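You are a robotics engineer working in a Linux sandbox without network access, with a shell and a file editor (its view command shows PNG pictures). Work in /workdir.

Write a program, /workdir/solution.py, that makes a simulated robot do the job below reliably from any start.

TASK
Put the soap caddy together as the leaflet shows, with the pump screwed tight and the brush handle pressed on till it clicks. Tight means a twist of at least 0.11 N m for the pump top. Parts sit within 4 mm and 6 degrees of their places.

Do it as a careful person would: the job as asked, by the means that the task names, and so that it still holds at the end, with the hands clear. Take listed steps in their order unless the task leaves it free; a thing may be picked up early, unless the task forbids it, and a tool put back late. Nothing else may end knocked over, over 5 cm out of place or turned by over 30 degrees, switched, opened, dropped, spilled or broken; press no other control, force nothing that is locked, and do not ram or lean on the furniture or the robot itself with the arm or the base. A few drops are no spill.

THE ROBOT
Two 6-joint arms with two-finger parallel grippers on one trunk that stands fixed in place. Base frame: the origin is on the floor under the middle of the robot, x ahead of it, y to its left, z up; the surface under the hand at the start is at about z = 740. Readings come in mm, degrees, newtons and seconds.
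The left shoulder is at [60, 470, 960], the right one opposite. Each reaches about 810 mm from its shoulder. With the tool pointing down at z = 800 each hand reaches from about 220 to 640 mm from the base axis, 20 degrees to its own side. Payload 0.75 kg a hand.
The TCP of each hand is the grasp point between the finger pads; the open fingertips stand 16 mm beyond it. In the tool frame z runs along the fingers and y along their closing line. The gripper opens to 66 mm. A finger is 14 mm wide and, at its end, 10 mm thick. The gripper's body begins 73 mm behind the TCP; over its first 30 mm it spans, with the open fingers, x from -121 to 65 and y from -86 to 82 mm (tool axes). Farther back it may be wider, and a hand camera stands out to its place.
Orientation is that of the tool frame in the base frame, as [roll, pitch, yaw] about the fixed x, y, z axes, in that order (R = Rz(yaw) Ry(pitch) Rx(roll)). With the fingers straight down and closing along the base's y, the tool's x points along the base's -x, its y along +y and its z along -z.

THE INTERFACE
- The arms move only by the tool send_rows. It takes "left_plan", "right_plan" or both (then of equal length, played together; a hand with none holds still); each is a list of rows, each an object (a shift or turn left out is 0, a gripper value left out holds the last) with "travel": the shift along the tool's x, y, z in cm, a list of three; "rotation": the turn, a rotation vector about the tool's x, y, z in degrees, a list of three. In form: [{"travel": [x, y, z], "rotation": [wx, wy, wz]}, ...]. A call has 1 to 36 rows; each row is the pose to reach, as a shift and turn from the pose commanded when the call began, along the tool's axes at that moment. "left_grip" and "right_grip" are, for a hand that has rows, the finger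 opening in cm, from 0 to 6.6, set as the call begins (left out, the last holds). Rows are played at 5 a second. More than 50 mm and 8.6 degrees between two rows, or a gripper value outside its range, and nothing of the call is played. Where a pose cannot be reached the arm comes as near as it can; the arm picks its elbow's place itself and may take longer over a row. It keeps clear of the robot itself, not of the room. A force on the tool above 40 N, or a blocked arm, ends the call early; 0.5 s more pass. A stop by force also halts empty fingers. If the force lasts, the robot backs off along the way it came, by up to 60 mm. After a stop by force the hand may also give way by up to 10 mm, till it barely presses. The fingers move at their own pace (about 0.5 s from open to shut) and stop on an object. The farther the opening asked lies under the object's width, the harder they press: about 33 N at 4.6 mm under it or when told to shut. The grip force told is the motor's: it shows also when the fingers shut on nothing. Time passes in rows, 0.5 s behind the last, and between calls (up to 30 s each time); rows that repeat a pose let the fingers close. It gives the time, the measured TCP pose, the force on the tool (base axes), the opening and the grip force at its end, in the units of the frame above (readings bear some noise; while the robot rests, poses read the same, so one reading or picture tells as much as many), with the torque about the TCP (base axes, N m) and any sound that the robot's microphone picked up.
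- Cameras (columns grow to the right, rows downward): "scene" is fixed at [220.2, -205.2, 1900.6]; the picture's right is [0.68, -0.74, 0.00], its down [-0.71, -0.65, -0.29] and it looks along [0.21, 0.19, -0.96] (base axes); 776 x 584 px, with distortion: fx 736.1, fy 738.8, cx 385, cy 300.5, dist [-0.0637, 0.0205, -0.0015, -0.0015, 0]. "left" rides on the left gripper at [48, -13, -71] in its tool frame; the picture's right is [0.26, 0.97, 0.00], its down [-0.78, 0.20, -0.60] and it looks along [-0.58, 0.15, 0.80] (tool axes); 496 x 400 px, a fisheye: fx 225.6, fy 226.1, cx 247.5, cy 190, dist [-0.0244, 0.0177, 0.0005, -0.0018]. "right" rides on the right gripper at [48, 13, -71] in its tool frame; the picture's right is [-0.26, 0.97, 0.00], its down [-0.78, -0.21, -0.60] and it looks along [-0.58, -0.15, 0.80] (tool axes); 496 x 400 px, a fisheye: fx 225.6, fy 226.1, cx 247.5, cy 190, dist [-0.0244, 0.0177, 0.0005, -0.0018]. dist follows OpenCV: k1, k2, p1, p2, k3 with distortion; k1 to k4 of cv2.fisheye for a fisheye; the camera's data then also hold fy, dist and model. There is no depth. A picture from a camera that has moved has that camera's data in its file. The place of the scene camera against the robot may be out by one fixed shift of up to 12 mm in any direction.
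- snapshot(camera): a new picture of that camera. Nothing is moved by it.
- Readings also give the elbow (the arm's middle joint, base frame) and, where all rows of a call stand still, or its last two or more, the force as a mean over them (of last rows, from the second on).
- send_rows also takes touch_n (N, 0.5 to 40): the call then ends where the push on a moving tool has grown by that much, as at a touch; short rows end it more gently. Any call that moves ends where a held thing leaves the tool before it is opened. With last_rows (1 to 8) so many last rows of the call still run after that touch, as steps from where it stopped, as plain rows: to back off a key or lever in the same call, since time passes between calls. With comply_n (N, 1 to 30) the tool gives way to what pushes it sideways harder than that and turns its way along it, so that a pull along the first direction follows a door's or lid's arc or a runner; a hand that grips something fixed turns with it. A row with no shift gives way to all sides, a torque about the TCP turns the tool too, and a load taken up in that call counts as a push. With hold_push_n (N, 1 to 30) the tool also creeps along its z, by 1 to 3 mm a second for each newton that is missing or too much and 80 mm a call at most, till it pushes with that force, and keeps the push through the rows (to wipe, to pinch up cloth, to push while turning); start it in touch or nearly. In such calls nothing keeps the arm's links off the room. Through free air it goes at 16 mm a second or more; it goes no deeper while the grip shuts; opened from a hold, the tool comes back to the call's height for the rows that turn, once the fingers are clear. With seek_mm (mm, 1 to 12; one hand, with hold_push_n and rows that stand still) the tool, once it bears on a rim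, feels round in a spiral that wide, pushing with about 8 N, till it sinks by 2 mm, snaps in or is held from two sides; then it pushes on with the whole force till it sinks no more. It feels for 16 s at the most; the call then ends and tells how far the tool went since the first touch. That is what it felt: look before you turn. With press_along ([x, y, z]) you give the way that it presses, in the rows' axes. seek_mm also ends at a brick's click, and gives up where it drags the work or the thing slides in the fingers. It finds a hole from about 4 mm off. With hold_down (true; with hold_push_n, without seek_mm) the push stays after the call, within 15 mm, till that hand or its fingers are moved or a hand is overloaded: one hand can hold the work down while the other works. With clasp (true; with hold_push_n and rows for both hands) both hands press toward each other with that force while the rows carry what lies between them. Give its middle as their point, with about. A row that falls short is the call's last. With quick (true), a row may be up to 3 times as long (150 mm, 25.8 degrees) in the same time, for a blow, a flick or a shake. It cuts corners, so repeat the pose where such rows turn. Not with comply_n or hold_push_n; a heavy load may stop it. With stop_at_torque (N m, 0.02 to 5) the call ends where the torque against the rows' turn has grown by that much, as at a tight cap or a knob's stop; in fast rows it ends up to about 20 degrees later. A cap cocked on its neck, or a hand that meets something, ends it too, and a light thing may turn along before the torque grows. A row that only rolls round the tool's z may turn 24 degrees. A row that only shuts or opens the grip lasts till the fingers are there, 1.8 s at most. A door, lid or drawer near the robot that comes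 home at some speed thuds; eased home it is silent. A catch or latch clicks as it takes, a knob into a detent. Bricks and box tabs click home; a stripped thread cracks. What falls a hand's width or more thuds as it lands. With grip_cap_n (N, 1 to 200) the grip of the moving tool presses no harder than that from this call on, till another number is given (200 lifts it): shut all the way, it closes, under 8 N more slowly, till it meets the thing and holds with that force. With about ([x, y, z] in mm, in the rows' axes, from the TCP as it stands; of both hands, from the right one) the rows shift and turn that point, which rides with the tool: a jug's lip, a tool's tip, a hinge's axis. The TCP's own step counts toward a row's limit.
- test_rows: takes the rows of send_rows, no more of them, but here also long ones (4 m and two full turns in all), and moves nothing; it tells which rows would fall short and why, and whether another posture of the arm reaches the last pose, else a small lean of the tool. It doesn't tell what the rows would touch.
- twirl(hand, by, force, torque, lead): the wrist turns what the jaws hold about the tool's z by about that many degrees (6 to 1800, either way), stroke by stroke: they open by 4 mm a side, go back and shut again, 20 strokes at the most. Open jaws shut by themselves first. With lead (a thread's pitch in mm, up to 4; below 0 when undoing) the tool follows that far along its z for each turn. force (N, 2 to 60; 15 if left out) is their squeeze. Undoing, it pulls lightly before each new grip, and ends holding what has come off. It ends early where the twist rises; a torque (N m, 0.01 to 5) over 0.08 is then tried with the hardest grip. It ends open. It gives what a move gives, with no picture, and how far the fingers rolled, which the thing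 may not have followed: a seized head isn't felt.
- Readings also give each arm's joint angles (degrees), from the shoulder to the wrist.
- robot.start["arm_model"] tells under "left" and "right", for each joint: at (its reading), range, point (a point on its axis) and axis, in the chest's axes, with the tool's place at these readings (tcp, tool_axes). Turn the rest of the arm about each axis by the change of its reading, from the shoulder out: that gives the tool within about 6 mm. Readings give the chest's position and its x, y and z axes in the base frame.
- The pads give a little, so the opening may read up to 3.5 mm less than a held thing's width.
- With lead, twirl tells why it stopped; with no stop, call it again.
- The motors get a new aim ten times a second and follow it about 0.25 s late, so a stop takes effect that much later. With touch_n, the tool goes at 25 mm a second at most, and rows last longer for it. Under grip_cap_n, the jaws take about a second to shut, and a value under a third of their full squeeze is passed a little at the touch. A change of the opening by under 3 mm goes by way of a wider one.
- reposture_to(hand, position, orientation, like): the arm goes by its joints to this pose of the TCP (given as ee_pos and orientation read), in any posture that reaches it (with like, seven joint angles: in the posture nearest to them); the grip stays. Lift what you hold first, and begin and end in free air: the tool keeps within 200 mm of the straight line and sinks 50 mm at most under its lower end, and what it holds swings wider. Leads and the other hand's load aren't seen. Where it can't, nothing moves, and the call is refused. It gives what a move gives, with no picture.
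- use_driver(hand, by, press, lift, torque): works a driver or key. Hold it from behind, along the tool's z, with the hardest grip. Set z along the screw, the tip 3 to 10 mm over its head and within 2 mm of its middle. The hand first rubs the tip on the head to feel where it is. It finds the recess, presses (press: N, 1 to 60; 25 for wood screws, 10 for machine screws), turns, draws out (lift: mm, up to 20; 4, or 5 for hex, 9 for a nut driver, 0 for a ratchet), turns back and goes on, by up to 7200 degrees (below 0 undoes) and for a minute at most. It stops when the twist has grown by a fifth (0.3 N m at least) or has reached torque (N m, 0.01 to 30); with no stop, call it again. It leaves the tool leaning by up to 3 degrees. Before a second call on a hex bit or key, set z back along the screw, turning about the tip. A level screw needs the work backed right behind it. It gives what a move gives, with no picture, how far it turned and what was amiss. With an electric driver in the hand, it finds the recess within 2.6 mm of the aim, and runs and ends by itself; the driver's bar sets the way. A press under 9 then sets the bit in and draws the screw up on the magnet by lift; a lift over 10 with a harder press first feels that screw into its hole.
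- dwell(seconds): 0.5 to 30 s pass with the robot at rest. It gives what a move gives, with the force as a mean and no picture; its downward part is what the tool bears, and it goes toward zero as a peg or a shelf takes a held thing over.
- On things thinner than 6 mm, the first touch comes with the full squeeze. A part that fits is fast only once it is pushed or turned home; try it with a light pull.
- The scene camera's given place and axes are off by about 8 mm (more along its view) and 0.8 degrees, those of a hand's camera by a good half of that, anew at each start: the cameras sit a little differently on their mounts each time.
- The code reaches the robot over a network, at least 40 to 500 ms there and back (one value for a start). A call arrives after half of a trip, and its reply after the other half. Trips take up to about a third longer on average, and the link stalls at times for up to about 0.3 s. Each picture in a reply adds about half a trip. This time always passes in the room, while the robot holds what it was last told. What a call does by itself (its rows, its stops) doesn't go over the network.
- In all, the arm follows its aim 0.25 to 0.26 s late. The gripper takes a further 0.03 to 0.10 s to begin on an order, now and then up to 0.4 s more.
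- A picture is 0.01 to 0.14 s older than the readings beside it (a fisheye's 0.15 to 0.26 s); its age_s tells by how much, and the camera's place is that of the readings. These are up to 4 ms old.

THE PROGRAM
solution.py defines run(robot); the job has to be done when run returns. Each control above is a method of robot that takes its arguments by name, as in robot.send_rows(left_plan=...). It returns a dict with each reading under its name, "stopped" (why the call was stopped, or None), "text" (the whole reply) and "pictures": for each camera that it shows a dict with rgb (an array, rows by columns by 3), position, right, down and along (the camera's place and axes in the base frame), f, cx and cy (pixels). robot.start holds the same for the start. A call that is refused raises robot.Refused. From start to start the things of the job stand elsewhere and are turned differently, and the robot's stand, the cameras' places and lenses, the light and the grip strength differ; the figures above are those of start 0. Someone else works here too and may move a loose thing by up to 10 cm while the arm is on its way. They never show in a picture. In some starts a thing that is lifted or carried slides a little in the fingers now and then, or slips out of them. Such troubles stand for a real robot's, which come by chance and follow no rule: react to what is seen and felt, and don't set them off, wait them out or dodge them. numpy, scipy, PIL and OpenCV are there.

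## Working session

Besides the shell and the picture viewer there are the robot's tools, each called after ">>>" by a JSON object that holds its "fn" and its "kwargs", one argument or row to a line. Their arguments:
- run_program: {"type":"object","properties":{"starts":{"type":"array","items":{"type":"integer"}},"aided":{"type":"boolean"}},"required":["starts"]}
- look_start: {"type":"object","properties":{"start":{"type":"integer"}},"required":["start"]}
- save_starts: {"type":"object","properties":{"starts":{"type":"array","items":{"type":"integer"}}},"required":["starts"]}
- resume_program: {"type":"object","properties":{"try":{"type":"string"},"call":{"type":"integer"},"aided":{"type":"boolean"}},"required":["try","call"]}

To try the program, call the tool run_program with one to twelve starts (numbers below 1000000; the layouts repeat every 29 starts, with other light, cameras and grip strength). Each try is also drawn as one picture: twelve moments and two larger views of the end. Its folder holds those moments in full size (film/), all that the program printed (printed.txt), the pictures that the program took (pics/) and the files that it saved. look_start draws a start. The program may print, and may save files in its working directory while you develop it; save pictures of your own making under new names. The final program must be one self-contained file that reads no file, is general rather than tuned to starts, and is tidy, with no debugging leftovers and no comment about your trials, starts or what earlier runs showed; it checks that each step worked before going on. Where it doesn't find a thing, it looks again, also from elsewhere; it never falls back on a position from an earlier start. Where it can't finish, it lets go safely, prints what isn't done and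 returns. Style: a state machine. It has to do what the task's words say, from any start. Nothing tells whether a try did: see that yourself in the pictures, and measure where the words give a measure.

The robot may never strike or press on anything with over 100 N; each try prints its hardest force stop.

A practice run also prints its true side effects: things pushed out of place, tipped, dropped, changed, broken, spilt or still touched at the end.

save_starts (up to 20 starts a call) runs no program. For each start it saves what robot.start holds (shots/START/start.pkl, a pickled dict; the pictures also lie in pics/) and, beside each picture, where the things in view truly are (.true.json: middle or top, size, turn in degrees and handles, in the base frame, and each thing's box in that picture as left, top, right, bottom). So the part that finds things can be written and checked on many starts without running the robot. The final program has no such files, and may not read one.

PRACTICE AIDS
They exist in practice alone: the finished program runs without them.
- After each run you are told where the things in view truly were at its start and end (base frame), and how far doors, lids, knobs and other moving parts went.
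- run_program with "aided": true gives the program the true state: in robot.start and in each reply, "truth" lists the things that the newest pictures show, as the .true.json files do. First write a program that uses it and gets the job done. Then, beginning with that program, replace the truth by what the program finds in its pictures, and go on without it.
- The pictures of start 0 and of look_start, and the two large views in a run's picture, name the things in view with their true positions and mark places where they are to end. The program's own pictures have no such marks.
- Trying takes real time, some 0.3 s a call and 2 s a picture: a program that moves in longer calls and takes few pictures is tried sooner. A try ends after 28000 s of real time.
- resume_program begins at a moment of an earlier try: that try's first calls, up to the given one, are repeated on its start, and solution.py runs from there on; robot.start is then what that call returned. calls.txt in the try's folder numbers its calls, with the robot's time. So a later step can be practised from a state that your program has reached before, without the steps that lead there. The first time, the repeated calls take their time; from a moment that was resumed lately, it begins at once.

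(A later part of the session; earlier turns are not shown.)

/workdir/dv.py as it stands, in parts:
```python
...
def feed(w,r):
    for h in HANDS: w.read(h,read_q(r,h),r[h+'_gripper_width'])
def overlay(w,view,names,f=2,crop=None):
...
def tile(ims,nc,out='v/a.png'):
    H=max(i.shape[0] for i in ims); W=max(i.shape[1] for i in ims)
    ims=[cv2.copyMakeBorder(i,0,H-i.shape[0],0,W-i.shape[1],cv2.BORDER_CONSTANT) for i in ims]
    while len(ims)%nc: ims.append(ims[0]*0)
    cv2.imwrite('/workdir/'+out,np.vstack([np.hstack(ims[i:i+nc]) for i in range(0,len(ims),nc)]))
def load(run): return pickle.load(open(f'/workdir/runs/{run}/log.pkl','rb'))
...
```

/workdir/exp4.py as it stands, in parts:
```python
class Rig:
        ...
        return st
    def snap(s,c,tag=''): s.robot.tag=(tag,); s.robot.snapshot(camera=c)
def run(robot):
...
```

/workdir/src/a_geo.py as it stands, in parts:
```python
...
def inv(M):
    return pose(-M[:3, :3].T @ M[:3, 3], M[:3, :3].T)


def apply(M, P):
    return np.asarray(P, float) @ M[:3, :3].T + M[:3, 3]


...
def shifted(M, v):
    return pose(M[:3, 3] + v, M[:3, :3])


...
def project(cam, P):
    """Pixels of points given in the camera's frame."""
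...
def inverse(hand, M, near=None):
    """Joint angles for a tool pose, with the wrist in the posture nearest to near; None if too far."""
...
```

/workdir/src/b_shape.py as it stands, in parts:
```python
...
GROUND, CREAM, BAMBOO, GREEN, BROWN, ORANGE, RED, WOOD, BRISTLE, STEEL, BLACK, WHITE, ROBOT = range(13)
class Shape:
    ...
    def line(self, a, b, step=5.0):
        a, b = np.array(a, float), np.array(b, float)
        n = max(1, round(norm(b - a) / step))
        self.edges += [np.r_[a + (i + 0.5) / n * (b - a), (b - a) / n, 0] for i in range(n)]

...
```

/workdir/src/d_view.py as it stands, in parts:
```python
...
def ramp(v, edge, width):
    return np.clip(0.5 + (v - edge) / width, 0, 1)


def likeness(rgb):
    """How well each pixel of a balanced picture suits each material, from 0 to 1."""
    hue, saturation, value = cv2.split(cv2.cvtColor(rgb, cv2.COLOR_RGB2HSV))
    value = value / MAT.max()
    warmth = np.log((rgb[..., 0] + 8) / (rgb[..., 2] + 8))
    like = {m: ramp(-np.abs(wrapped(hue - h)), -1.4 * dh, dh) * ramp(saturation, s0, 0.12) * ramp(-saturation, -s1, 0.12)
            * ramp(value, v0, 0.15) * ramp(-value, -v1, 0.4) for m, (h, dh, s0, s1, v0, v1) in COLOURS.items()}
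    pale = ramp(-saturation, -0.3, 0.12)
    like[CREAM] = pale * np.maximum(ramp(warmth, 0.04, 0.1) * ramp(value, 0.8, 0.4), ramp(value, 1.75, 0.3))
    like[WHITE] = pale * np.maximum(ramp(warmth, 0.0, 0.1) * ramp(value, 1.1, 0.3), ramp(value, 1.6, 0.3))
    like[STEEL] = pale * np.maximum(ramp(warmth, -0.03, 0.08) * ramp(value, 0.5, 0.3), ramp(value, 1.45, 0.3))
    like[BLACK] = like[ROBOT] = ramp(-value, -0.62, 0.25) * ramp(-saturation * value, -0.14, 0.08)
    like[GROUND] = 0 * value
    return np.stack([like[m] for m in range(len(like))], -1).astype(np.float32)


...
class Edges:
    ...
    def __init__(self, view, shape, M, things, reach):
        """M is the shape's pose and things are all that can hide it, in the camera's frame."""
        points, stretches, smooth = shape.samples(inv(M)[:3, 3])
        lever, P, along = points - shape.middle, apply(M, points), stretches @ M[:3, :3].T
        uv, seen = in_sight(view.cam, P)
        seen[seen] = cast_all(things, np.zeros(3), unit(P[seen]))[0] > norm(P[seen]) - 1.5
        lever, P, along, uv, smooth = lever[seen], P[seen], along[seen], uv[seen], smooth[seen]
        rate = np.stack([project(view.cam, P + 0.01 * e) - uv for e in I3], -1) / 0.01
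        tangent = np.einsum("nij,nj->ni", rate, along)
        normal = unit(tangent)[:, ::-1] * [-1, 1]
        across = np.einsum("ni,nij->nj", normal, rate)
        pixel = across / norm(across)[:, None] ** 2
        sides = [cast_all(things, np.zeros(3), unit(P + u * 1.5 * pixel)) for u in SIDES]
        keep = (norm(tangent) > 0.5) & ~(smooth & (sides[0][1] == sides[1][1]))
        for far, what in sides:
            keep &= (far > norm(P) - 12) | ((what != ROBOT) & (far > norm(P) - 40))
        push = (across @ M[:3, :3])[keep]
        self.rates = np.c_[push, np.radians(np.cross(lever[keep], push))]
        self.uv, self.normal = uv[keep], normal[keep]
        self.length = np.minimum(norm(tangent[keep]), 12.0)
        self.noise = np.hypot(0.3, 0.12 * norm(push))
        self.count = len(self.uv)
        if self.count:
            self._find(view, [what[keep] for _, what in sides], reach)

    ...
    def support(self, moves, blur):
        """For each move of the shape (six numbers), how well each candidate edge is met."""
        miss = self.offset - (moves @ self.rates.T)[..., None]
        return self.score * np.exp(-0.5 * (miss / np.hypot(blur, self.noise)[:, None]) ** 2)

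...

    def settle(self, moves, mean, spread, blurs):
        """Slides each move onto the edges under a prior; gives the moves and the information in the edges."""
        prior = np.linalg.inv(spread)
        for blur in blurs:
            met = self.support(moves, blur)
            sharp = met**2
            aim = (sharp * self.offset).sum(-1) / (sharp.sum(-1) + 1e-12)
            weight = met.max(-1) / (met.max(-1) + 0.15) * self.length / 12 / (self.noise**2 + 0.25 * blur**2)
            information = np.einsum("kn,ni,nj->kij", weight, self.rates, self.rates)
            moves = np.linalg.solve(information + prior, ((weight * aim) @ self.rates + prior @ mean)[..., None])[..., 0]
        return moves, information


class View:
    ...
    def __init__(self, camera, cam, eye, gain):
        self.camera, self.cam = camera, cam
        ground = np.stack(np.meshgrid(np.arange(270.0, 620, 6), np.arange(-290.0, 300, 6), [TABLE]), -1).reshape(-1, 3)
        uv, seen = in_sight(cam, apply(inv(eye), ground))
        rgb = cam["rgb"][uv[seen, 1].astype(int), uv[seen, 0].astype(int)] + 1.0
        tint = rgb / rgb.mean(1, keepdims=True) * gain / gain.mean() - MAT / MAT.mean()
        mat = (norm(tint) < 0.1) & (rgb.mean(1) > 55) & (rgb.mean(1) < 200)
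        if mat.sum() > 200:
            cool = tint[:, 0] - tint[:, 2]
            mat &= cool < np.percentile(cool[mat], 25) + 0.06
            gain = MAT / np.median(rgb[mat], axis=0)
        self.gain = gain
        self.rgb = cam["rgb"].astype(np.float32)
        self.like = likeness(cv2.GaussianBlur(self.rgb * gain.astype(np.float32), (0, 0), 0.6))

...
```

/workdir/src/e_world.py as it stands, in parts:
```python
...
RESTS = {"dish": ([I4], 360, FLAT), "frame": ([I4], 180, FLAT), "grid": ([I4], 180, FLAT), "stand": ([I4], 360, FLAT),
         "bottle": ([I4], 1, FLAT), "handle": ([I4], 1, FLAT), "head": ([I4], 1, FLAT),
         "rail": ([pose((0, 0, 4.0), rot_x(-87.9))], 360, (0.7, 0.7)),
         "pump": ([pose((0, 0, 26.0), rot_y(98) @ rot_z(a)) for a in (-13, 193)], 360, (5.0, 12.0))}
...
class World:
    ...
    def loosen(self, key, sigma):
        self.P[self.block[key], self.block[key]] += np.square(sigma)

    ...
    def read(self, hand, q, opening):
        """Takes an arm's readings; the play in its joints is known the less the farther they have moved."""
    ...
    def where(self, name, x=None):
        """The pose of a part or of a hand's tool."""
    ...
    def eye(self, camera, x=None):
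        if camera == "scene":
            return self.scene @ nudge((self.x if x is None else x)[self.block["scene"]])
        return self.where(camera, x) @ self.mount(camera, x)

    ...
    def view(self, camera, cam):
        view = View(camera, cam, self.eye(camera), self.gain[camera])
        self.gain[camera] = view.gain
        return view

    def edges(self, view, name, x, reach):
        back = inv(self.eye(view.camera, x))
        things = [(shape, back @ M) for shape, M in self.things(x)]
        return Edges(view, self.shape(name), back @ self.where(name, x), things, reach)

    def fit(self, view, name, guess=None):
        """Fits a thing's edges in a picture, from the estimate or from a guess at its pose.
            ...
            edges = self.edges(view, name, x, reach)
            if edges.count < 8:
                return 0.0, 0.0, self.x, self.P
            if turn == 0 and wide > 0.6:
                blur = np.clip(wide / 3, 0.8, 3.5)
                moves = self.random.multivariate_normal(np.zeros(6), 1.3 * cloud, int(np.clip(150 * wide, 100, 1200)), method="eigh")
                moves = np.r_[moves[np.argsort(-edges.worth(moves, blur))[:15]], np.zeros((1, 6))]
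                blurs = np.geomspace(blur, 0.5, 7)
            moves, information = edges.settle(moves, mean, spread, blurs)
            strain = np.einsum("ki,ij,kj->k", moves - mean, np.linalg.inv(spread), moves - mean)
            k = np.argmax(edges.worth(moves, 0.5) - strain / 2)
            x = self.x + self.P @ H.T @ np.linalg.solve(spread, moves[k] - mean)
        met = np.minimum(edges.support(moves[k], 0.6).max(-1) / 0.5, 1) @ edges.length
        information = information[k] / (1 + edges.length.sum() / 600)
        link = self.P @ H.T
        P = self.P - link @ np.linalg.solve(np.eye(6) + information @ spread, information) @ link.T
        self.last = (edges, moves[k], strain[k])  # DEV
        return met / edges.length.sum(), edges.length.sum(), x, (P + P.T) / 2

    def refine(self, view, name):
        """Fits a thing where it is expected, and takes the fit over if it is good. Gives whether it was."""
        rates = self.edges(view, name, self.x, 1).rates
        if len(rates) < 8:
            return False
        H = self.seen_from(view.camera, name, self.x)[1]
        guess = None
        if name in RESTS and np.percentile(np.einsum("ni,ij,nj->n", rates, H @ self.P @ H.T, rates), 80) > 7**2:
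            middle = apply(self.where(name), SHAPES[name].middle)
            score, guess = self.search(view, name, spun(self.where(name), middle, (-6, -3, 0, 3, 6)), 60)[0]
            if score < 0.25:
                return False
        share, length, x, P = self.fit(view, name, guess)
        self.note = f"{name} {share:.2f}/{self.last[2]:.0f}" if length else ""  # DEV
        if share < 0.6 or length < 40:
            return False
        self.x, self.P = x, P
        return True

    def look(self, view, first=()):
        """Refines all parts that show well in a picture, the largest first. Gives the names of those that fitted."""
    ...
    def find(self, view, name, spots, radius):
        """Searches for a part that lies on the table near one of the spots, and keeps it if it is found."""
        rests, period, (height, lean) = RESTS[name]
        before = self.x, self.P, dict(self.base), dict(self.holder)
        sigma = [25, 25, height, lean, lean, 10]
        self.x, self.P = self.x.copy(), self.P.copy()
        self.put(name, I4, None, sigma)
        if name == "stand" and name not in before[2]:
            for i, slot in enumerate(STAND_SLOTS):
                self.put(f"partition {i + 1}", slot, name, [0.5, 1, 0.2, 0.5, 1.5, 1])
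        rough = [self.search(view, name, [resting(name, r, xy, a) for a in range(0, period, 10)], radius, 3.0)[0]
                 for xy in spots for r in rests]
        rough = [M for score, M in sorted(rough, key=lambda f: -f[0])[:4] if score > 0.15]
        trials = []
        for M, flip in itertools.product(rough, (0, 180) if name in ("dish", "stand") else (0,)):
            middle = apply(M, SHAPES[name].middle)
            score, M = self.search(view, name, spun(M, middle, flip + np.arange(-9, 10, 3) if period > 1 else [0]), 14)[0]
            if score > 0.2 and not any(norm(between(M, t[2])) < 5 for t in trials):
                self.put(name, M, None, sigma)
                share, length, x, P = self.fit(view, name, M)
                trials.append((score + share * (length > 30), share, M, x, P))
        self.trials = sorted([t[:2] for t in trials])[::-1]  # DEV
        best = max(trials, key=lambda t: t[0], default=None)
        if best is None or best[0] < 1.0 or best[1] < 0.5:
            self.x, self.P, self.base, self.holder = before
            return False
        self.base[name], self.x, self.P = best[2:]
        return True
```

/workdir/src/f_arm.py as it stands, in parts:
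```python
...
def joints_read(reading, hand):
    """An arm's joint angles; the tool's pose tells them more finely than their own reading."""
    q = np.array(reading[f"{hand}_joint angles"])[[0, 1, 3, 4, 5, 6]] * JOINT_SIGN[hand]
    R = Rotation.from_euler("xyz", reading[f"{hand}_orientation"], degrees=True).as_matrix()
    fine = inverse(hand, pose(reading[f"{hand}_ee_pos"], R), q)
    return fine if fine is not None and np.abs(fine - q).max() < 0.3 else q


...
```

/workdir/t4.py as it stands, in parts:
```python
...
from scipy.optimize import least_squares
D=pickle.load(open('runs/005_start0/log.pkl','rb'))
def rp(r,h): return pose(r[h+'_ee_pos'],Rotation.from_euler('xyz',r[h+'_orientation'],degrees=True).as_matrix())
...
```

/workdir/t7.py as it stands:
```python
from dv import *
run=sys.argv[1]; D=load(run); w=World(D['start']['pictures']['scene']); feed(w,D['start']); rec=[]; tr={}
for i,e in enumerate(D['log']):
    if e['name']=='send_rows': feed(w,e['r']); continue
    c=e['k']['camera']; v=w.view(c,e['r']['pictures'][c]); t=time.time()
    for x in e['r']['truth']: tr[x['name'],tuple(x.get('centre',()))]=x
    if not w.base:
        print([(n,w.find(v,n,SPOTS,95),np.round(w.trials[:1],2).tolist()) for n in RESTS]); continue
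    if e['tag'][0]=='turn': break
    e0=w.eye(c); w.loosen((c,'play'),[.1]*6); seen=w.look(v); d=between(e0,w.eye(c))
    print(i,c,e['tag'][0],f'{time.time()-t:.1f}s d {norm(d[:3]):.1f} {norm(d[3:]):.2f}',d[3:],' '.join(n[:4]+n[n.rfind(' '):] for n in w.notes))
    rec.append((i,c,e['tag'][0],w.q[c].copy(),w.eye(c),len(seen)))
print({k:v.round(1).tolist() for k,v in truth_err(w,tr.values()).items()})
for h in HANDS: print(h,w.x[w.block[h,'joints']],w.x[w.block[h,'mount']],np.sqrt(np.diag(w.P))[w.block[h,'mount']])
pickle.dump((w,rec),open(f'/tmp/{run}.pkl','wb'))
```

```bash
cd /workdir; cat > t8.py <<'E'
from dv import *
ims=[]
for a in sys.argv[1:]:
    run,i=a.split(':'); i=int(i); D=load(run); w,rec=pickle.load(open(f'/tmp/{run}.pkl','rb'))
    for e in D['log'][:i]:
        if e['name']=='send_rows': last=e['r']
    feed(w,last); e=D['log'][i]; c=e['k']['camera']; v=w.view(c,e['r']['pictures'][c]); w.look(v); print(a,w.notes,v.gain)
    ims.append(overlay(w,v,list(w.base),1.6,(0,0,496,300)))
    ims.append(cv2.resize((v.like[:300,:,[CREAM,BLACK,BAMBOO]]*255).astype(np.uint8),None,fx=1.6,fy=1.6))
tile(ims,2)
E
python t8.py 007_start1:12 007_start1:87 007_start3:4
```

```text
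007_start1:12 ['dish 0.36/1', 'stand 0.89/0', 'pump 0.73/1', 'grid 0.84/1', 'frame 0.90/1', 'rail 0.96/1', 'partition 2 0.92/0', 'partition 1 0.99/0'] [0.69 0.71 0.71]
007_start1:87 ['dish 0.53/1', 'bottle 0.72/0', 'grid 0.80/0', 'pump 0.49/3', 'handle 0.87/0'] [0.77 0.78 0.75]
007_start3:4 ['frame 0.71/7', 'dish 0.87/7', 'rail 0.95/4', 'grid 0.83/3'] [0.85 0.79 0.78]
```

View /workdir/v/a.png

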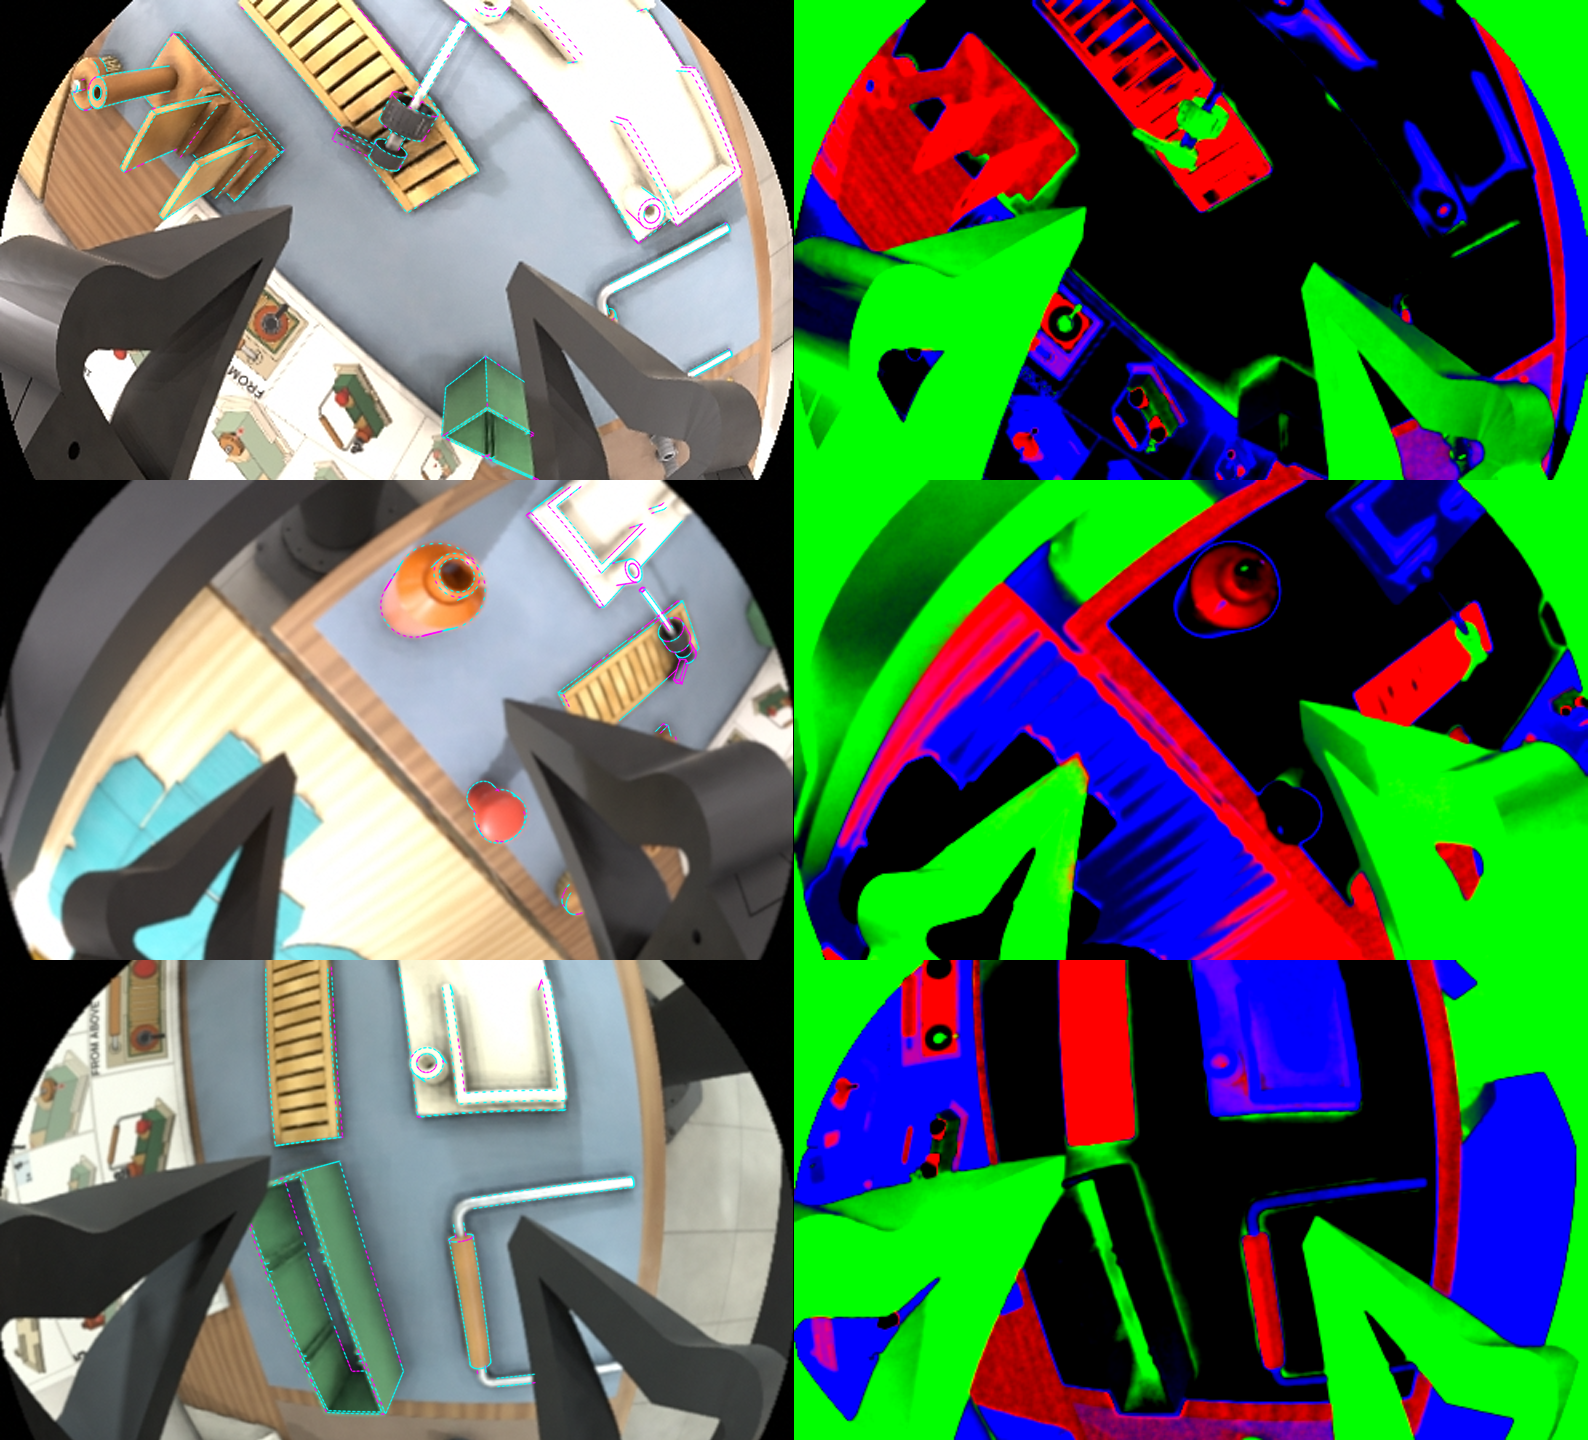

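```bash
cd /workdir; cat exp3.py | head -30; python - <<'E'
from dv import *
D=pickle.load(open('runs/006_start2/log.pkl','rb'))
for m in D['mlog'][:46]:
    h=m['h']; q=joints_read(m['r'],h); qc=inverse(h,m['rows'][-1],q); print(len(m['rows']),qc,q-qc,m['r'][h+'_wrist_force'])
E
```

```text
def run(robot):
    b=B(robot); h='left'
    print(robot.test_rows(left_plan=[{'travel':[-40,0,0]},{'travel':[0,0,1]}]))
    P=T([450,150,830],DOWN)
    b.jmove(h,T([450,150,900],DOWN)); b.jmove(h,P)
    def go(d,n=1,**kw):
        M=b.cmd[h].copy(); M[:3,3]+=d; b.rows(h,[M]*n,**kw)
    go([0,0,0],10); go([0,0,0],20)
    for d,n in (([0,0,2],10),([0,0,-2],14),([1.5,0,0],6),([-1.5,0,0],8),([0,1.5,0],6),([0,-1.5,0],8)):
        print('--',d)
        for i in range(n): go(d)
        go([0,0,0],15)
    b.save()
8 [-39.37  33.39  71.69   0.    74.93 -39.37] [ 0.05 -0.3   0.79 -0.4  -0.03 -0.04] [-3.7, 3.2, 0.3]
3 [-39.37  38.46  76.83   0.    64.71 -39.37] [-0.   -0.07 -0.78 -0.35  0.45 -0.05] [0.2, 0.0, 1.8]
10 [-39.37  38.46  76.83   0.    64.71 -39.37] [ 0.02  0.01 -0.69 -0.43  0.36 -0.  ] [-0.3, 0.0, 1.6]
20 [-39.37  38.46  76.83   0.    64.71 -39.37] [-0.02  0.06 -0.54 -0.34  0.22 -0.07] [0.0, 0.1, 1.3]
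1 [-39.37  38.29  76.73   0.    64.98 -39.37] [ 0.01  0.22 -0.41 -0.41  0.01 -0.02] [-0.7, 2.3, -0.2]
1 [-39.37  38.12  76.63   0.    65.26 -39.37] [ 0.01  0.49 -0.48 -0.38  0.1  -0.03] [-1.0, 0.3, -0.3]
1 [-39.37  37.94  76.53   0.    65.53 -39.37] [ 0.02  0.59 -0.27 -0.43  0.   -0.  ] [0.7, -0.2, 0.8]
1 [-39.37  37.77  76.42   0.    65.81 -39.37] [ 0.03  0.78 -0.26 -0.39  0.23 -0.01] [-1.2, 1.3, -1.1]
1 [-39.37  37.61  76.31   0.    66.08 -39.37] [ 0.02  0.9  -0.11 -0.37  0.09 -0.02] [-0.2, 0.0, -0.9]
1 [-39.37  37.44  76.2    0.    66.36 -39.37] [ 0.02  1.12 -0.07 -0.44 -0.08  0.  ] [0.5, -0.7, -1.5]
1 [-39.37  37.27  76.09   0.    66.64 -39.37] [-0.01  1.2   0.15 -0.34 -0.18 -0.07] [0.5, 0.6, -2.2]
1 [-39.37  37.11  75.97   0.    66.92 -39.37] [ 0.02  1.3   0.1  -0.4  -0.02 -0.01] [-0.5, -0.1, -1.8]
1 [-39.37  36.95  75.85   0.    67.2  -39.37] [-0.01  1.49  0.05 -0.38 -0.02 -0.05] [0.8, -1.1, -1.5]
1 [-39.37  36.79  75.73   0.    67.48 -39.37] [ 0.    1.46  0.13 -0.37  0.08 -0.04] [1.2, -1.3, -3.0]
15 [-39.37  36.79  75.73   0.    67.48 -39.37] [-0.02  1.34 -0.01 -0.38  0.19 -0.07] [0.5, -0.5, -1.5]
1 [-39.37  36.95  75.85   0.    67.2  -39.37] [-0.05  1.13 -0.1  -0.31  0.42 -0.12] [0.6, -1.9, -1.7]
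1 [-39.37  37.11  75.97   0.    66.92 -39.37] [-0.01  1.01 -0.31 -0.33  0.6  -0.07] [2.1, -2.5, -1.3]
1 [-39.37  37.27  76.09   0.    66.64 -39.37] [-0.01  0.83 -0.44 -0.36  0.63 -0.06] [2.5, -2.5, 0.0]
1 [-39.37  37.44  76.2    0.    66.36 -39.37] [-0.03  0.66 -0.5  -0.32  0.51 -0.01] [3.6, -3.8, -0.1]
1 [-39.37  37.61  76.31   0.    66.08 -39.37] [-0.01  0.44 -0.33 -0.35  0.27  0.03] [2.2, -2.8, -0.2]
1 [-39.37  37.77  76.42   0.    65.81 -39.37] [-0.    0.31 -0.48 -0.36  0.42  0.04] [2.2, -2.0, 1.5]
1 [-39.37  37.94  76.53   0.    65.53 -39.37] [-0.03  0.15 -0.47 -0.36  0.56  0.02] [1.4, -0.9, 1.2]
1 [-39.37  38.12  76.63   0.    65.26 -39.37] [-0.04 -0.04 -0.4  -0.31  0.47 -0.02] [2.2, -0.6, 0.3]
1 [-39.37  38.29  76.73   0.    64.98 -39.37] [-0.01 -0.22 -0.35 -0.34  0.32  0.03] [0.0, 0.0, 1.7]
1 [-39.37  38.46  76.83   0.    64.71 -39.37] [-0.02 -0.36 -0.45 -0.34  0.56  0.02] [0.0, 0.0, 1.2]
1 [-39.37  38.64  76.92   0.    64.44 -39.37] [-0.01 -0.2  -0.72 -0.34  0.67  0.03] [-0.1, -0.7, 1.5]
1 [-39.37  38.82  77.01   0.    64.17 -39.37] [-0.03 -0.23 -0.56 -0.34  0.54  0.02] [-1.5, 0.4, 0.9]
1 [-39.37  39.    77.1    0.    63.9  -39.37] [-0.02 -0.29 -0.64 -0.36  0.54  0.03] [0.2, -1.7, 1.4]
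1 [-39.37  39.18  77.19   0.    63.63 -39.37] [-0.03 -0.38 -0.71 -0.36  0.69  0.02] [0.5, -0.4, 0.7]
15 [-39.37  39.18  77.19   0.    63.63 -39.37] [-0.05 -0.35 -0.54 -0.27  0.55 -0.04] [0.5, -0.5, 0.6]
1 [-39.26  39.39  76.78   0.    63.82 -39.26] [-0.16 -0.43 -0.1  -0.26  0.34 -0.15] [-2.1, 2.3, 0.5]
1 [-39.15  39.61  76.38   0.    64.01 -39.15] [-0.23 -0.37  0.16 -0.33  0.09 -0.18] [-4.2, 3.7, -1.2]
1 [-39.05  39.83  75.97   0.    64.2  -39.05] [-0.31 -0.38  0.19 -0.31  0.22 -0.38] [-3.7, 2.5, 1.1]
1 [-38.94  40.04  75.56   0.    64.39 -38.94] [-0.21 -0.33  0.15 -0.31  0.21 -0.28] [-4.2, 4.2, 0.9]
1 [-38.84  40.26  75.15   0.    64.59 -38.84] [-0.26 -0.42  0.38 -0.33 -0.08 -0.32] [-4.8, 3.1, 0.2]
1 [-38.73  40.48  74.73   0.    64.78 -38.73] [-0.25 -0.44  0.43 -0.33 -0.1  -0.32] [-4.4, 2.8, 1.2]
15 [-38.73  40.48  74.73   0.    64.78 -38.73] [-0.24 -0.37  0.28 -0.33 -0.02 -0.3 ] [-3.4, 2.7, -0.5]
1 [-38.84  40.26  75.15   0.    64.59 -38.84] [-0.13 -0.13 -0.16 -0.33  0.18 -0.19] [-0.3, 0.7, 0.1]
1 [-38.94  40.04  75.56   0.    64.39 -38.94] [-0.03  0.1  -0.57 -0.33  0.36 -0.09] [-0.1, 0.7, 0.5]
1 [-39.05  39.83  75.97   0.    64.2  -39.05] [ 0.06  0.38 -0.63 -0.3   0.42 -0.01] [1.8, -1.7, 0.2]
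1 [-39.15  39.61  76.38   0.    64.01 -39.15] [ 0.04  0.62 -0.61 -0.33  0.52  0.08] [2.8, -1.4, 0.7]
1 [-39.26  39.39  76.78   0.    63.82 -39.26] [ 0.11  0.77 -0.64 -0.25  0.46  0.22] [3.7, -1.9, 0.3]
1 [-39.37  39.18  77.19   0.    63.63 -39.37] [ 0.04  0.95 -0.46 -0.29  0.46  0.18] [4.2, -3.0, -1.5]
1 [-39.48  38.97  77.58   0.    63.45 -39.48] [ 0.08  1.18 -0.55 -0.28  0.46  0.11] [3.0, -3.2, -1.2]
1 [-39.59  38.76  77.98   0.    63.26 -39.59] [ 0.14  1.37 -0.42 -0.34  0.36  0.2 ] [5.0, -3.6, -2.8]
15 [-39.59  38.76  77.98   0.    63.26 -39.59] [ 0.13  1.29 -0.36 -0.34  0.38  0.19] [5.0, -4.2, -0.9]
```

```bash
cd /workdir; python - <<'E'
from dv import *
D=load('007_start3'); ims=[]
for i,e in enumerate(D['log']):
    if e['name']=='snapshot' and e['tag'][0]=='turn' and e['k']['camera']=='left':
        ims.append(cv2.putText(e['r']['pictures']['left']['rgb'][...,::-1].copy(),str(i),(3,16),0,.6,(0,255,255),2))
tile(ims[:9],3)
E
```

```text
(no output)
```

View /workdir/v/a.png

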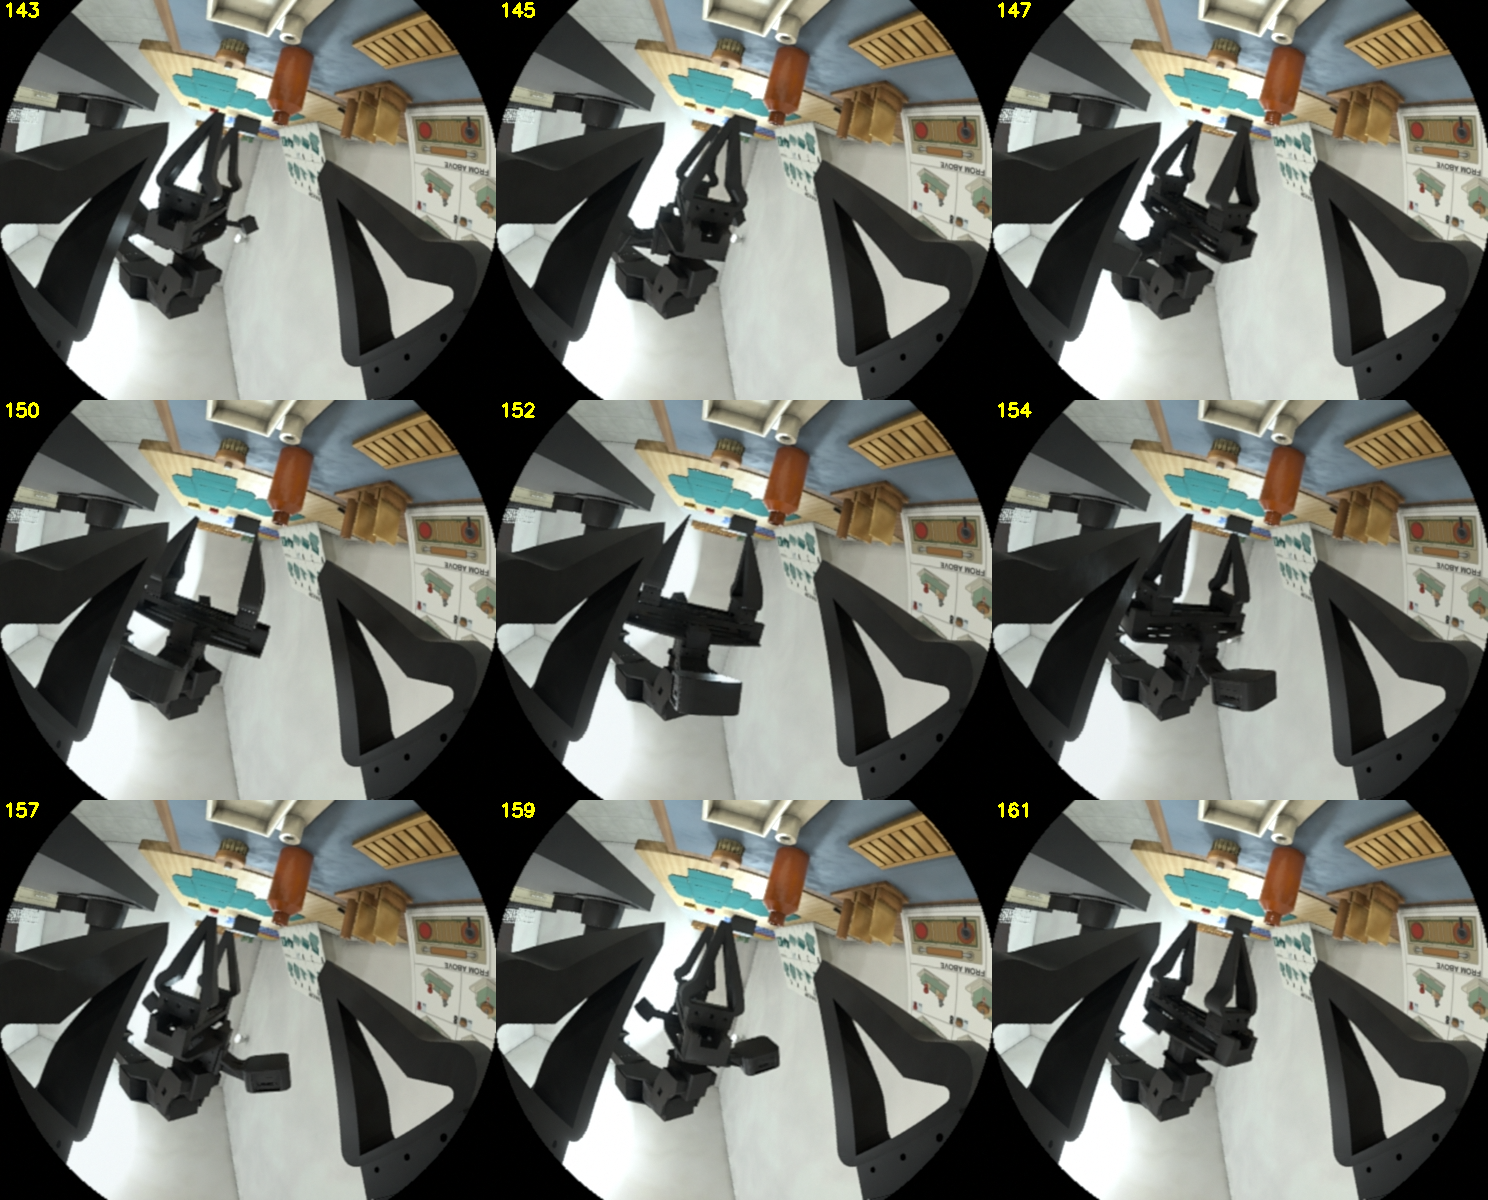

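```bash
cd /workdir; python - <<'E'
s=open('src/d_view.py').read()
s=s.replace('''def likeness(rgb):
    """How well each pixel of a balanced picture suits each material, from 0 to 1."""
''','''def likeness(raw, gain):
    """How well each pixel suits each material, from 0 to 1; gain balances the picture on the mat's colour."""
    rgb = raw * gain.astype(np.float32)
    glare, blank = ramp(raw.max(2), 240, 24), ramp(raw.min(2), 232, 24)
''')
s=s.replace("ramp(saturation, s0, 0.12) * ramp(-saturation","ramp(saturation, s0 * (1 - 0.4 * glare), 0.12) * ramp(-saturation")
s=s.replace("-1.4 * dh, dh)","-1.4 * dh - 10 * glare, dh)")
s=s.replace("ramp(value, 1.75, 0.3))","blank)").replace("ramp(value, 1.6, 0.3))","blank)").replace("ramp(value, 1.45, 0.3))","np.maximum(ramp(value, 1.45, 0.3), blank))")
s=s.replace("likeness(cv2.GaussianBlur(self.rgb * gain.astype(np.float32), (0, 0), 0.6))","likeness(cv2.GaussianBlur(self.rgb, (0, 0), 0.6), gain)")
s=s.replace('''        self.count = len(self.uv)
''','''        self.telling = self.length * np.where(sides[0][1] == sides[1][1], 0.3, 1.0)[keep]
        self.count = len(self.uv)
''')
s=s.replace("def settle(self, moves, mean, spread, blurs):","def settle(self, moves, mean, spread, blurs, trust):").replace("* self.length / 12 / (self.noise","* self.length * trust / (self.noise")
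open('src/d_view.py','w').write(s)
s=open('src/e_world.py').read()
s=s.replace("moves, information = edges.settle(moves, mean, spread, blurs)","trust = 1 / 12 if turn == 0 else 1 / (12 + edges.length.sum() / 20)\n            moves, information = edges.settle(moves, mean, spread, blurs, trust)")
s=s.replace('''        met = np.minimum(edges.support(moves[k], 0.6).max(-1) / 0.5, 1) @ edges.length
        information = information[k] / (1 + edges.length.sum() / 600)
''','''        met = np.minimum(edges.support(moves[k], 0.7).max(-1) / 0.4, 1) @ edges.telling
        information = information[k]
''').replace("return met / edges.length.sum(),","return met / edges.telling.sum(),")
s=s.replace('''        self.base[name], self.x, self.P = best[2:]
''','''        self.base[name], self.x, self.P = best[2:]
        self.loosen(name, [2, 2, height / 2, lean / 1.5, lean / 1.5, 2])
''')
s=s.replace('''        share, length, x, P = self.fit(view, name, guess)
        self.note''','''        if name in RESTS and self.holder[name] is None:
            height, lean = RESTS[name][2]
            self.loosen(name, [0.3, 0.3, height / 20, lean / 10, lean / 10, 0.2])
        share, length, x, P = self.fit(view, name, guess)
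        self.note''')
open('src/e_world.py','w').write(s)
E
sed -i "s/w.loosen((c,'play'),\[.1\]\*6); //" t7.py
export OMP_NUM_THREADS=1 OPENBLAS_NUM_THREADS=1; python t7.py 007_start1 > /tmp/o1 & python t7.py 007_start3 > /tmp/o2; wait; (tail -3 /tmp/o1; grep -v small /tmp/o2) | cut -c1-330
cat > t9.py <<'E'
from dv import *
run='007_start3'; D=load(run); w,rec=pickle.load(open(f'/tmp/{run}.pkl','rb'))
X,Y,Z=np.arange(-130,80,2.),np.arange(-100,101,2.),np.arange(-200,24,2.); G=np.stack(np.meshgrid(X,Y,Z,indexing='ij'),-1).reshape(-1,3); views=[]
for i,e in enumerate(D['log']):
    if i<138: continue
    if e['name']=='send_rows': feed(w,e['r']); continue
    c=e['k']['camera']
    if c=='scene': continue
    v=w.view(c,e['r']['pictures'][c]); w.look(v)
    if c=='left': views.append((v,inv(w.eye('left'))@w.where('right')))
from scipy.optimize import minimize
def carve(d,G):
    cnt=np.zeros(len(G))
    for v,M in views:
        m=(v.rgb.max(2)<105).astype(np.float32); uv=project(v.cam,apply(shifted(M,d),G)); cnt+=1-m[np.clip(uv[:,1].round().astype(int),0,399),np.clip(uv[:,0].round().astype(int),0,495)]
    return cnt
sub=G[(G[:,2]>-60)&(abs(G[:,0])<36)&(abs(G[:,1])<66)]
best=max(((carve(np.array([a,0,c]),sub)==0).sum(),a,c) for a in range(-6,7) for c in range(-9,10,3)); print(best)
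V=(carve(np.array([best[1],0,best[2]]),G)==0).reshape(len(X),len(Y),len(Z))
def sh(A,u,v):
    im=cv2.cvtColor(cv2.resize((255-np.clip(A.T*12+80*(A.T>0),0,255)).astype(np.uint8),None,fx=6,fy=6,interpolation=cv2.INTER_NEAREST),cv2.COLOR_GRAY2BGR)
    for t in range(-200,101,20):
        if u[0]<=t<=u[-1]: x=int((t-u[0])*3+3); cv2.line(im,(x,0),(x,2000),(255,150,0),1); cv2.putText(im,str(t),(x+2,12),0,.4,(0,0,255))
        if v[0]<=t<=v[-1]: y=int((t-v[0])*3+3); cv2.line(im,(0,y),(2000,y),(255,150,0),1); cv2.putText(im,str(t),(2,y-2),0,.4,(0,0,255))
    return im
tile([sh(V.sum(1),X,Z),sh(V.sum(0),Y,Z),sh(V[:,:,(Z<-62)&(Z>-104)].sum(2),X,Y)],3)
E
python t9.py
```

```text
{'dish': [0.5, -1.4, 0.5], 'grid': [0.1, -0.9, -0.0], 'frame': [1.1, 0.7, -0.2], 'partition 1': [0.5, 0.1, -0.2], 'partition 2': [1.2, 0.1, -0.2], 'bottle': [2.3, -1.5, -0.2], 'head': [0.4, -0.8, 0.0], 'rail': [0.1, 0.3, -0.2], 'pump': [0.6, -1.1, 0.7], 'handle': [1.1, -1.1, 0.5], 'stand': [0.9, 0.2, -0.2]}
left [ 1.08 -0.3   0.1  -2.74  0.13 -1.52] [-0.11 -0.57 -2.48  0.28  0.06 -0.03] [0.65 0.71 0.98 0.13 0.13 0.39]
right [ 0.11 -0.29  0.25 -0.15 -0.6  -1.14] [ 4.81  0.82 -4.02 -0.15 -0.39  0.02] [0.77 0.79 1.23 0.18 0.16 0.39]
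[('dish', True, [[1.91, 0.99]]), ('frame', True, [[1.76, 0.99]]), ('grid', True, [[1.81, 0.91]]), ('stand', True, [[1.69, 0.92]]), ('bottle', True, [[1.67, 0.87]]), ('handle', True, [[1.84, 0.93]]), ('head', True, [[1.75, 0.98]]), ('rail', True, [[1.79, 0.98]]), ('pump', True, [[1.59, 0.97]])]
4 left long 1.0s d 5.7 4.03 [ 0.42  3.65 -1.65] fram 0.73/3 dish 0.94/4 grid 0.88/2 rail 0.96/6
12 left long 1.4s d 4.2 0.54 [ 0.47 -0.23  0.13] dish 0.97/2 fram 0.81/3 grid 0.72/6 stan 0.87/2 rail 0.91/5 part 0.88/1 part 0.97/2
20 left long 1.0s d 5.7 0.49 [-0.1  -0.32  0.36] dish 0.94/3 rail 0.99/1 grid 0.97/1 fram 0.89/0 stan 0.82/0
28 left long 0.9s d 0.9 0.13 [ 0.1  -0.04 -0.06] fram 0.86/1 rail 0.97/2 dish 0.88/1 grid 0.95/2 stan 0.78/0 bott 0.97/0
34 left long 0.5s d 1.3 0.40 [0.3  0.24 0.13] fram 0.93/2 rail 0.97/1 dish 0.88/0 grid 0.84/2
40 left long 0.7s d 0.7 0.47 [0.37 0.28 0.1 ] dish 0.98/0 rail 0.98/1 fram 0.89/0 grid 1.00/1
46 left long 0.6s d 0.4 0.13 [-0.05 -0.1   0.07] dish 0.98/0 fram 0.89/1 grid 0.95/2 head 0.94/0
52 left long 0.8s d 0.7 0.29 [0.05 0.25 0.13] rail 0.94/1 fram 0.92/0 dish 0.96/3 grid 0.99/0
58 left long 1.1s d 0.5 0.21 [-0.13  0.13  0.1 ] fram 0.87/0 rail 0.97/1 grid 0.95/1 dish 0.75/2 stan 0.79/0
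64 left long 1.0s d 1.1 0.16 [-0.06 -0.15 -0.01] dish 0.94/1 rail 0.98/0 grid 0.88/1 fram 0.82/0 bott 0.84/2
71 right long 0.8s d 13.0 2.36 [-1.96 -0.11 -1.31] dish 0.84/1 stan 0.71/12 pump 0.82/1 head 0.18/1
79 right long 1.2s d 17.0 1.14 [0.51 0.13 1.01] dish 0.81/18 stan 0.88/4 bott 0.71/12 grid 0.73/1 rail 0.94/1 pump 0.86/2 hand 0.97/1 part 0.92/1
87 right long 0.3s d 3.5 0.42 [0.27 0.22 0.25] dish 0.82/4 pump 0.77/4
95 right long 1.4s d 3.7 0.91 [ 0.35 -0.84  0.03] dish 0.89/2 fram 0.92/5 grid 0.84/2 bott 0.79/15 rail 0.90/4 head 0.83/5
101 right long 0.9s d 0.6 0.15 [-0.01 -0.15  0.04] stan 0.86/0 dish 0.82/1 bott 0.77/1 grid 0.84/0 head 0.89/3 pump 0.88/1 fram 0.82/0
107 right long 0.7s d 1.0 0.36 [-0.03  0.03  0.35] dish 0.90/0 stan 0.88/0 head 0.93/3 pump 0.87/0
113 right long 0.8s d 2.0 0.25 [0.22 0.08 0.1 ] dish 0.86/3 grid 0.70/2 stan 0.88/4 bott 0.72/5 pump 0.90/1 head 0.97/2 hand 0.92/1
119 right long 0.8s d 1.3 0.71 [ 0.15 -0.6   0.35] dish 0.88/2 grid 0.76/3 head 0.85/6 bott 0.69/0 stan 0.73/1 part 0.89/1 hand 0.95/3
125 right long 0.9s d 0.5 0.24 [ 0.06  0.01 -0.23] dish 0.81/1 stan 0.86/2 bott 0.81/0 head 0.91/1 grid 0.88/1 part 0.91/1 part 0.91/0
131 right long 0.5s d 1.1 0.13 [-0.12 -0.03  0.05] stan 0.88/0 dish 0.84/2 pump 0.84/0 hand 0.95/1
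138 right obs 1.2s d 1.9 0.12 [-0.04 -0.04  0.1 ] dish 0.94/0 stan 0.86/1 bott 0.77/1 head 0.95/0 pump 0.88/1 grid 0.96/1 part 0.80/1 part 0.93/0
{'dish': [-5.2, -1.2, 0.5], 'grid': [-5.5, -0.9, 0.3], 'frame': [-5.4, 1.6, -0.5], 'partition 1': [-4.0, -0.7, -0.3], 'partition 2': [-3.9, -0.2, -0.3], 'bottle': [-3.4, -1.4, 0.0], 'head': [-4.1, -1.8, -0.1], 'rail': [-6.3, 1.2, 0.4], 'pump': [-1.2, -0.0, -1.1], 'handle': [-3.6, -0.8, 0.5], 'stand': [-4.4, -0.1, -0.3]}
left [ 1.02 -0.35  0.64 -2.6   0.77 -0.54] [-4.24  2.63  3.33 -0.15  0.08 -0.05] [0.59 0.71 0.91 0.13 0.13 0.39]
right [ 1.03 -0.16  0.71 -2.79  0.01  2.16] [-4.47  2.73 -2.12 -0.17  0.15  0.06] [0.8  0.75 1.2  0.18 0.16 0.39]
(np.int64(5219), -2, 9)
```

View /workdir/v/a.png

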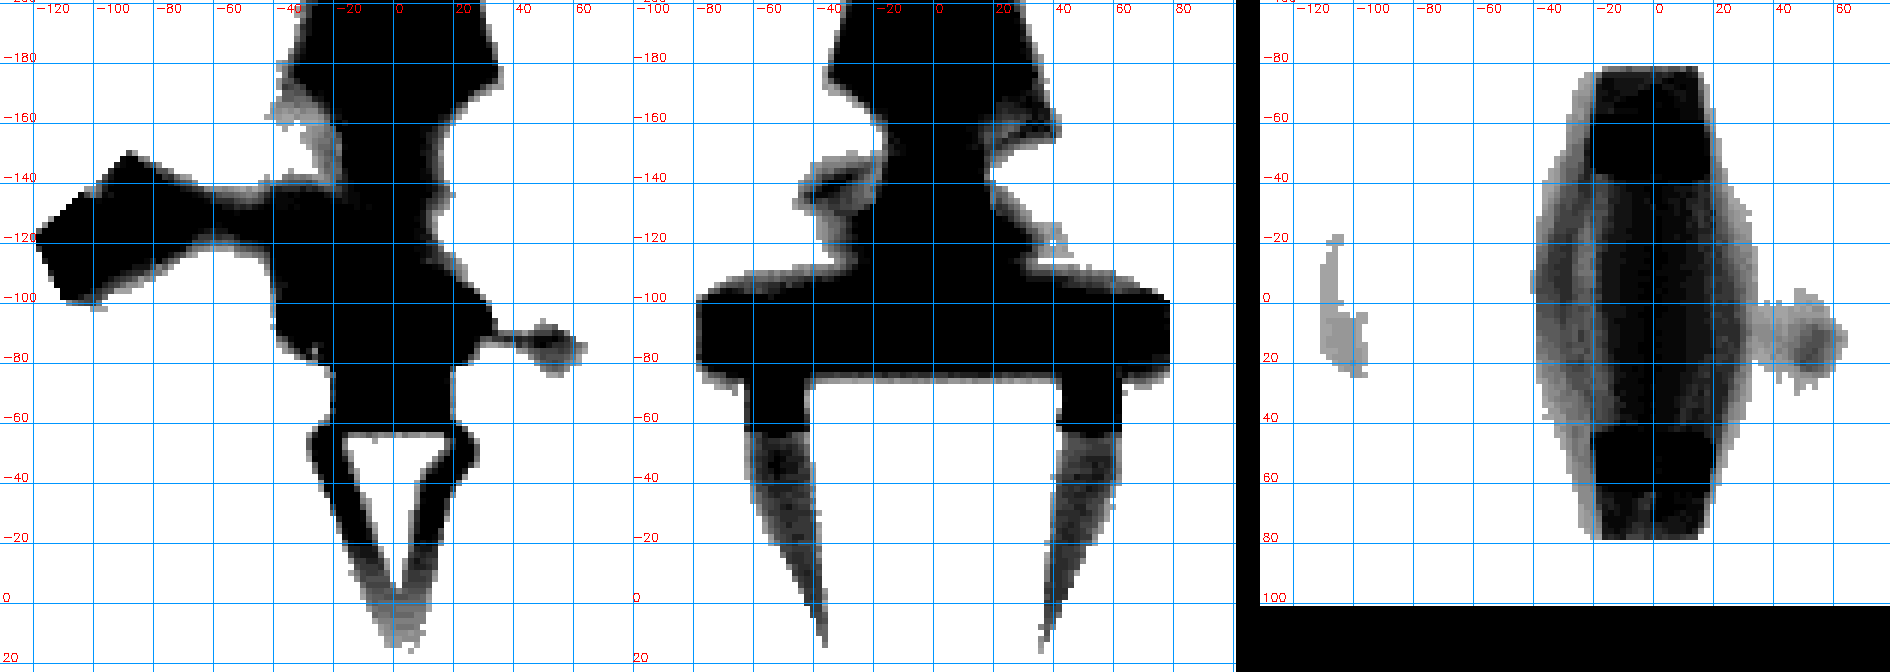

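```bash
cd /workdir; python - <<'E'
from dv import *
L=pickle.load(open('runs/005_start0/log.pkl','rb'))['log']; ims=[]
for i in (40,27,2,32):
    im=(255*(L[i]['pic']['rgb'][...,::-1]/255.)**.55).astype(np.uint8)
    if L[i]['cam']=='right': im=im[:,::-1]
    im=cv2.resize(im[90:390,30:480],None,fx=2,fy=2,interpolation=cv2.INTER_CUBIC)
    for x in range(50,480,50): cv2.putText(im,str(x),((x-30)*2-10,12),0,.4,(0,0,255)); cv2.line(im,((x-30)*2,14),((x-30)*2,24),(0,0,255))
    for y in range(100,390,50): cv2.putText(im,str(y),(0,(y-90)*2+4),0,.4,(0,0,255))
    ims.append(im); print(L[i]['cam'],L[i]['state'][L[i]['cam']+'_gripper_width'])
tile(ims,2)
E
```

```text
right 66.0
left 66.2
left 35.0
right 19.9
```

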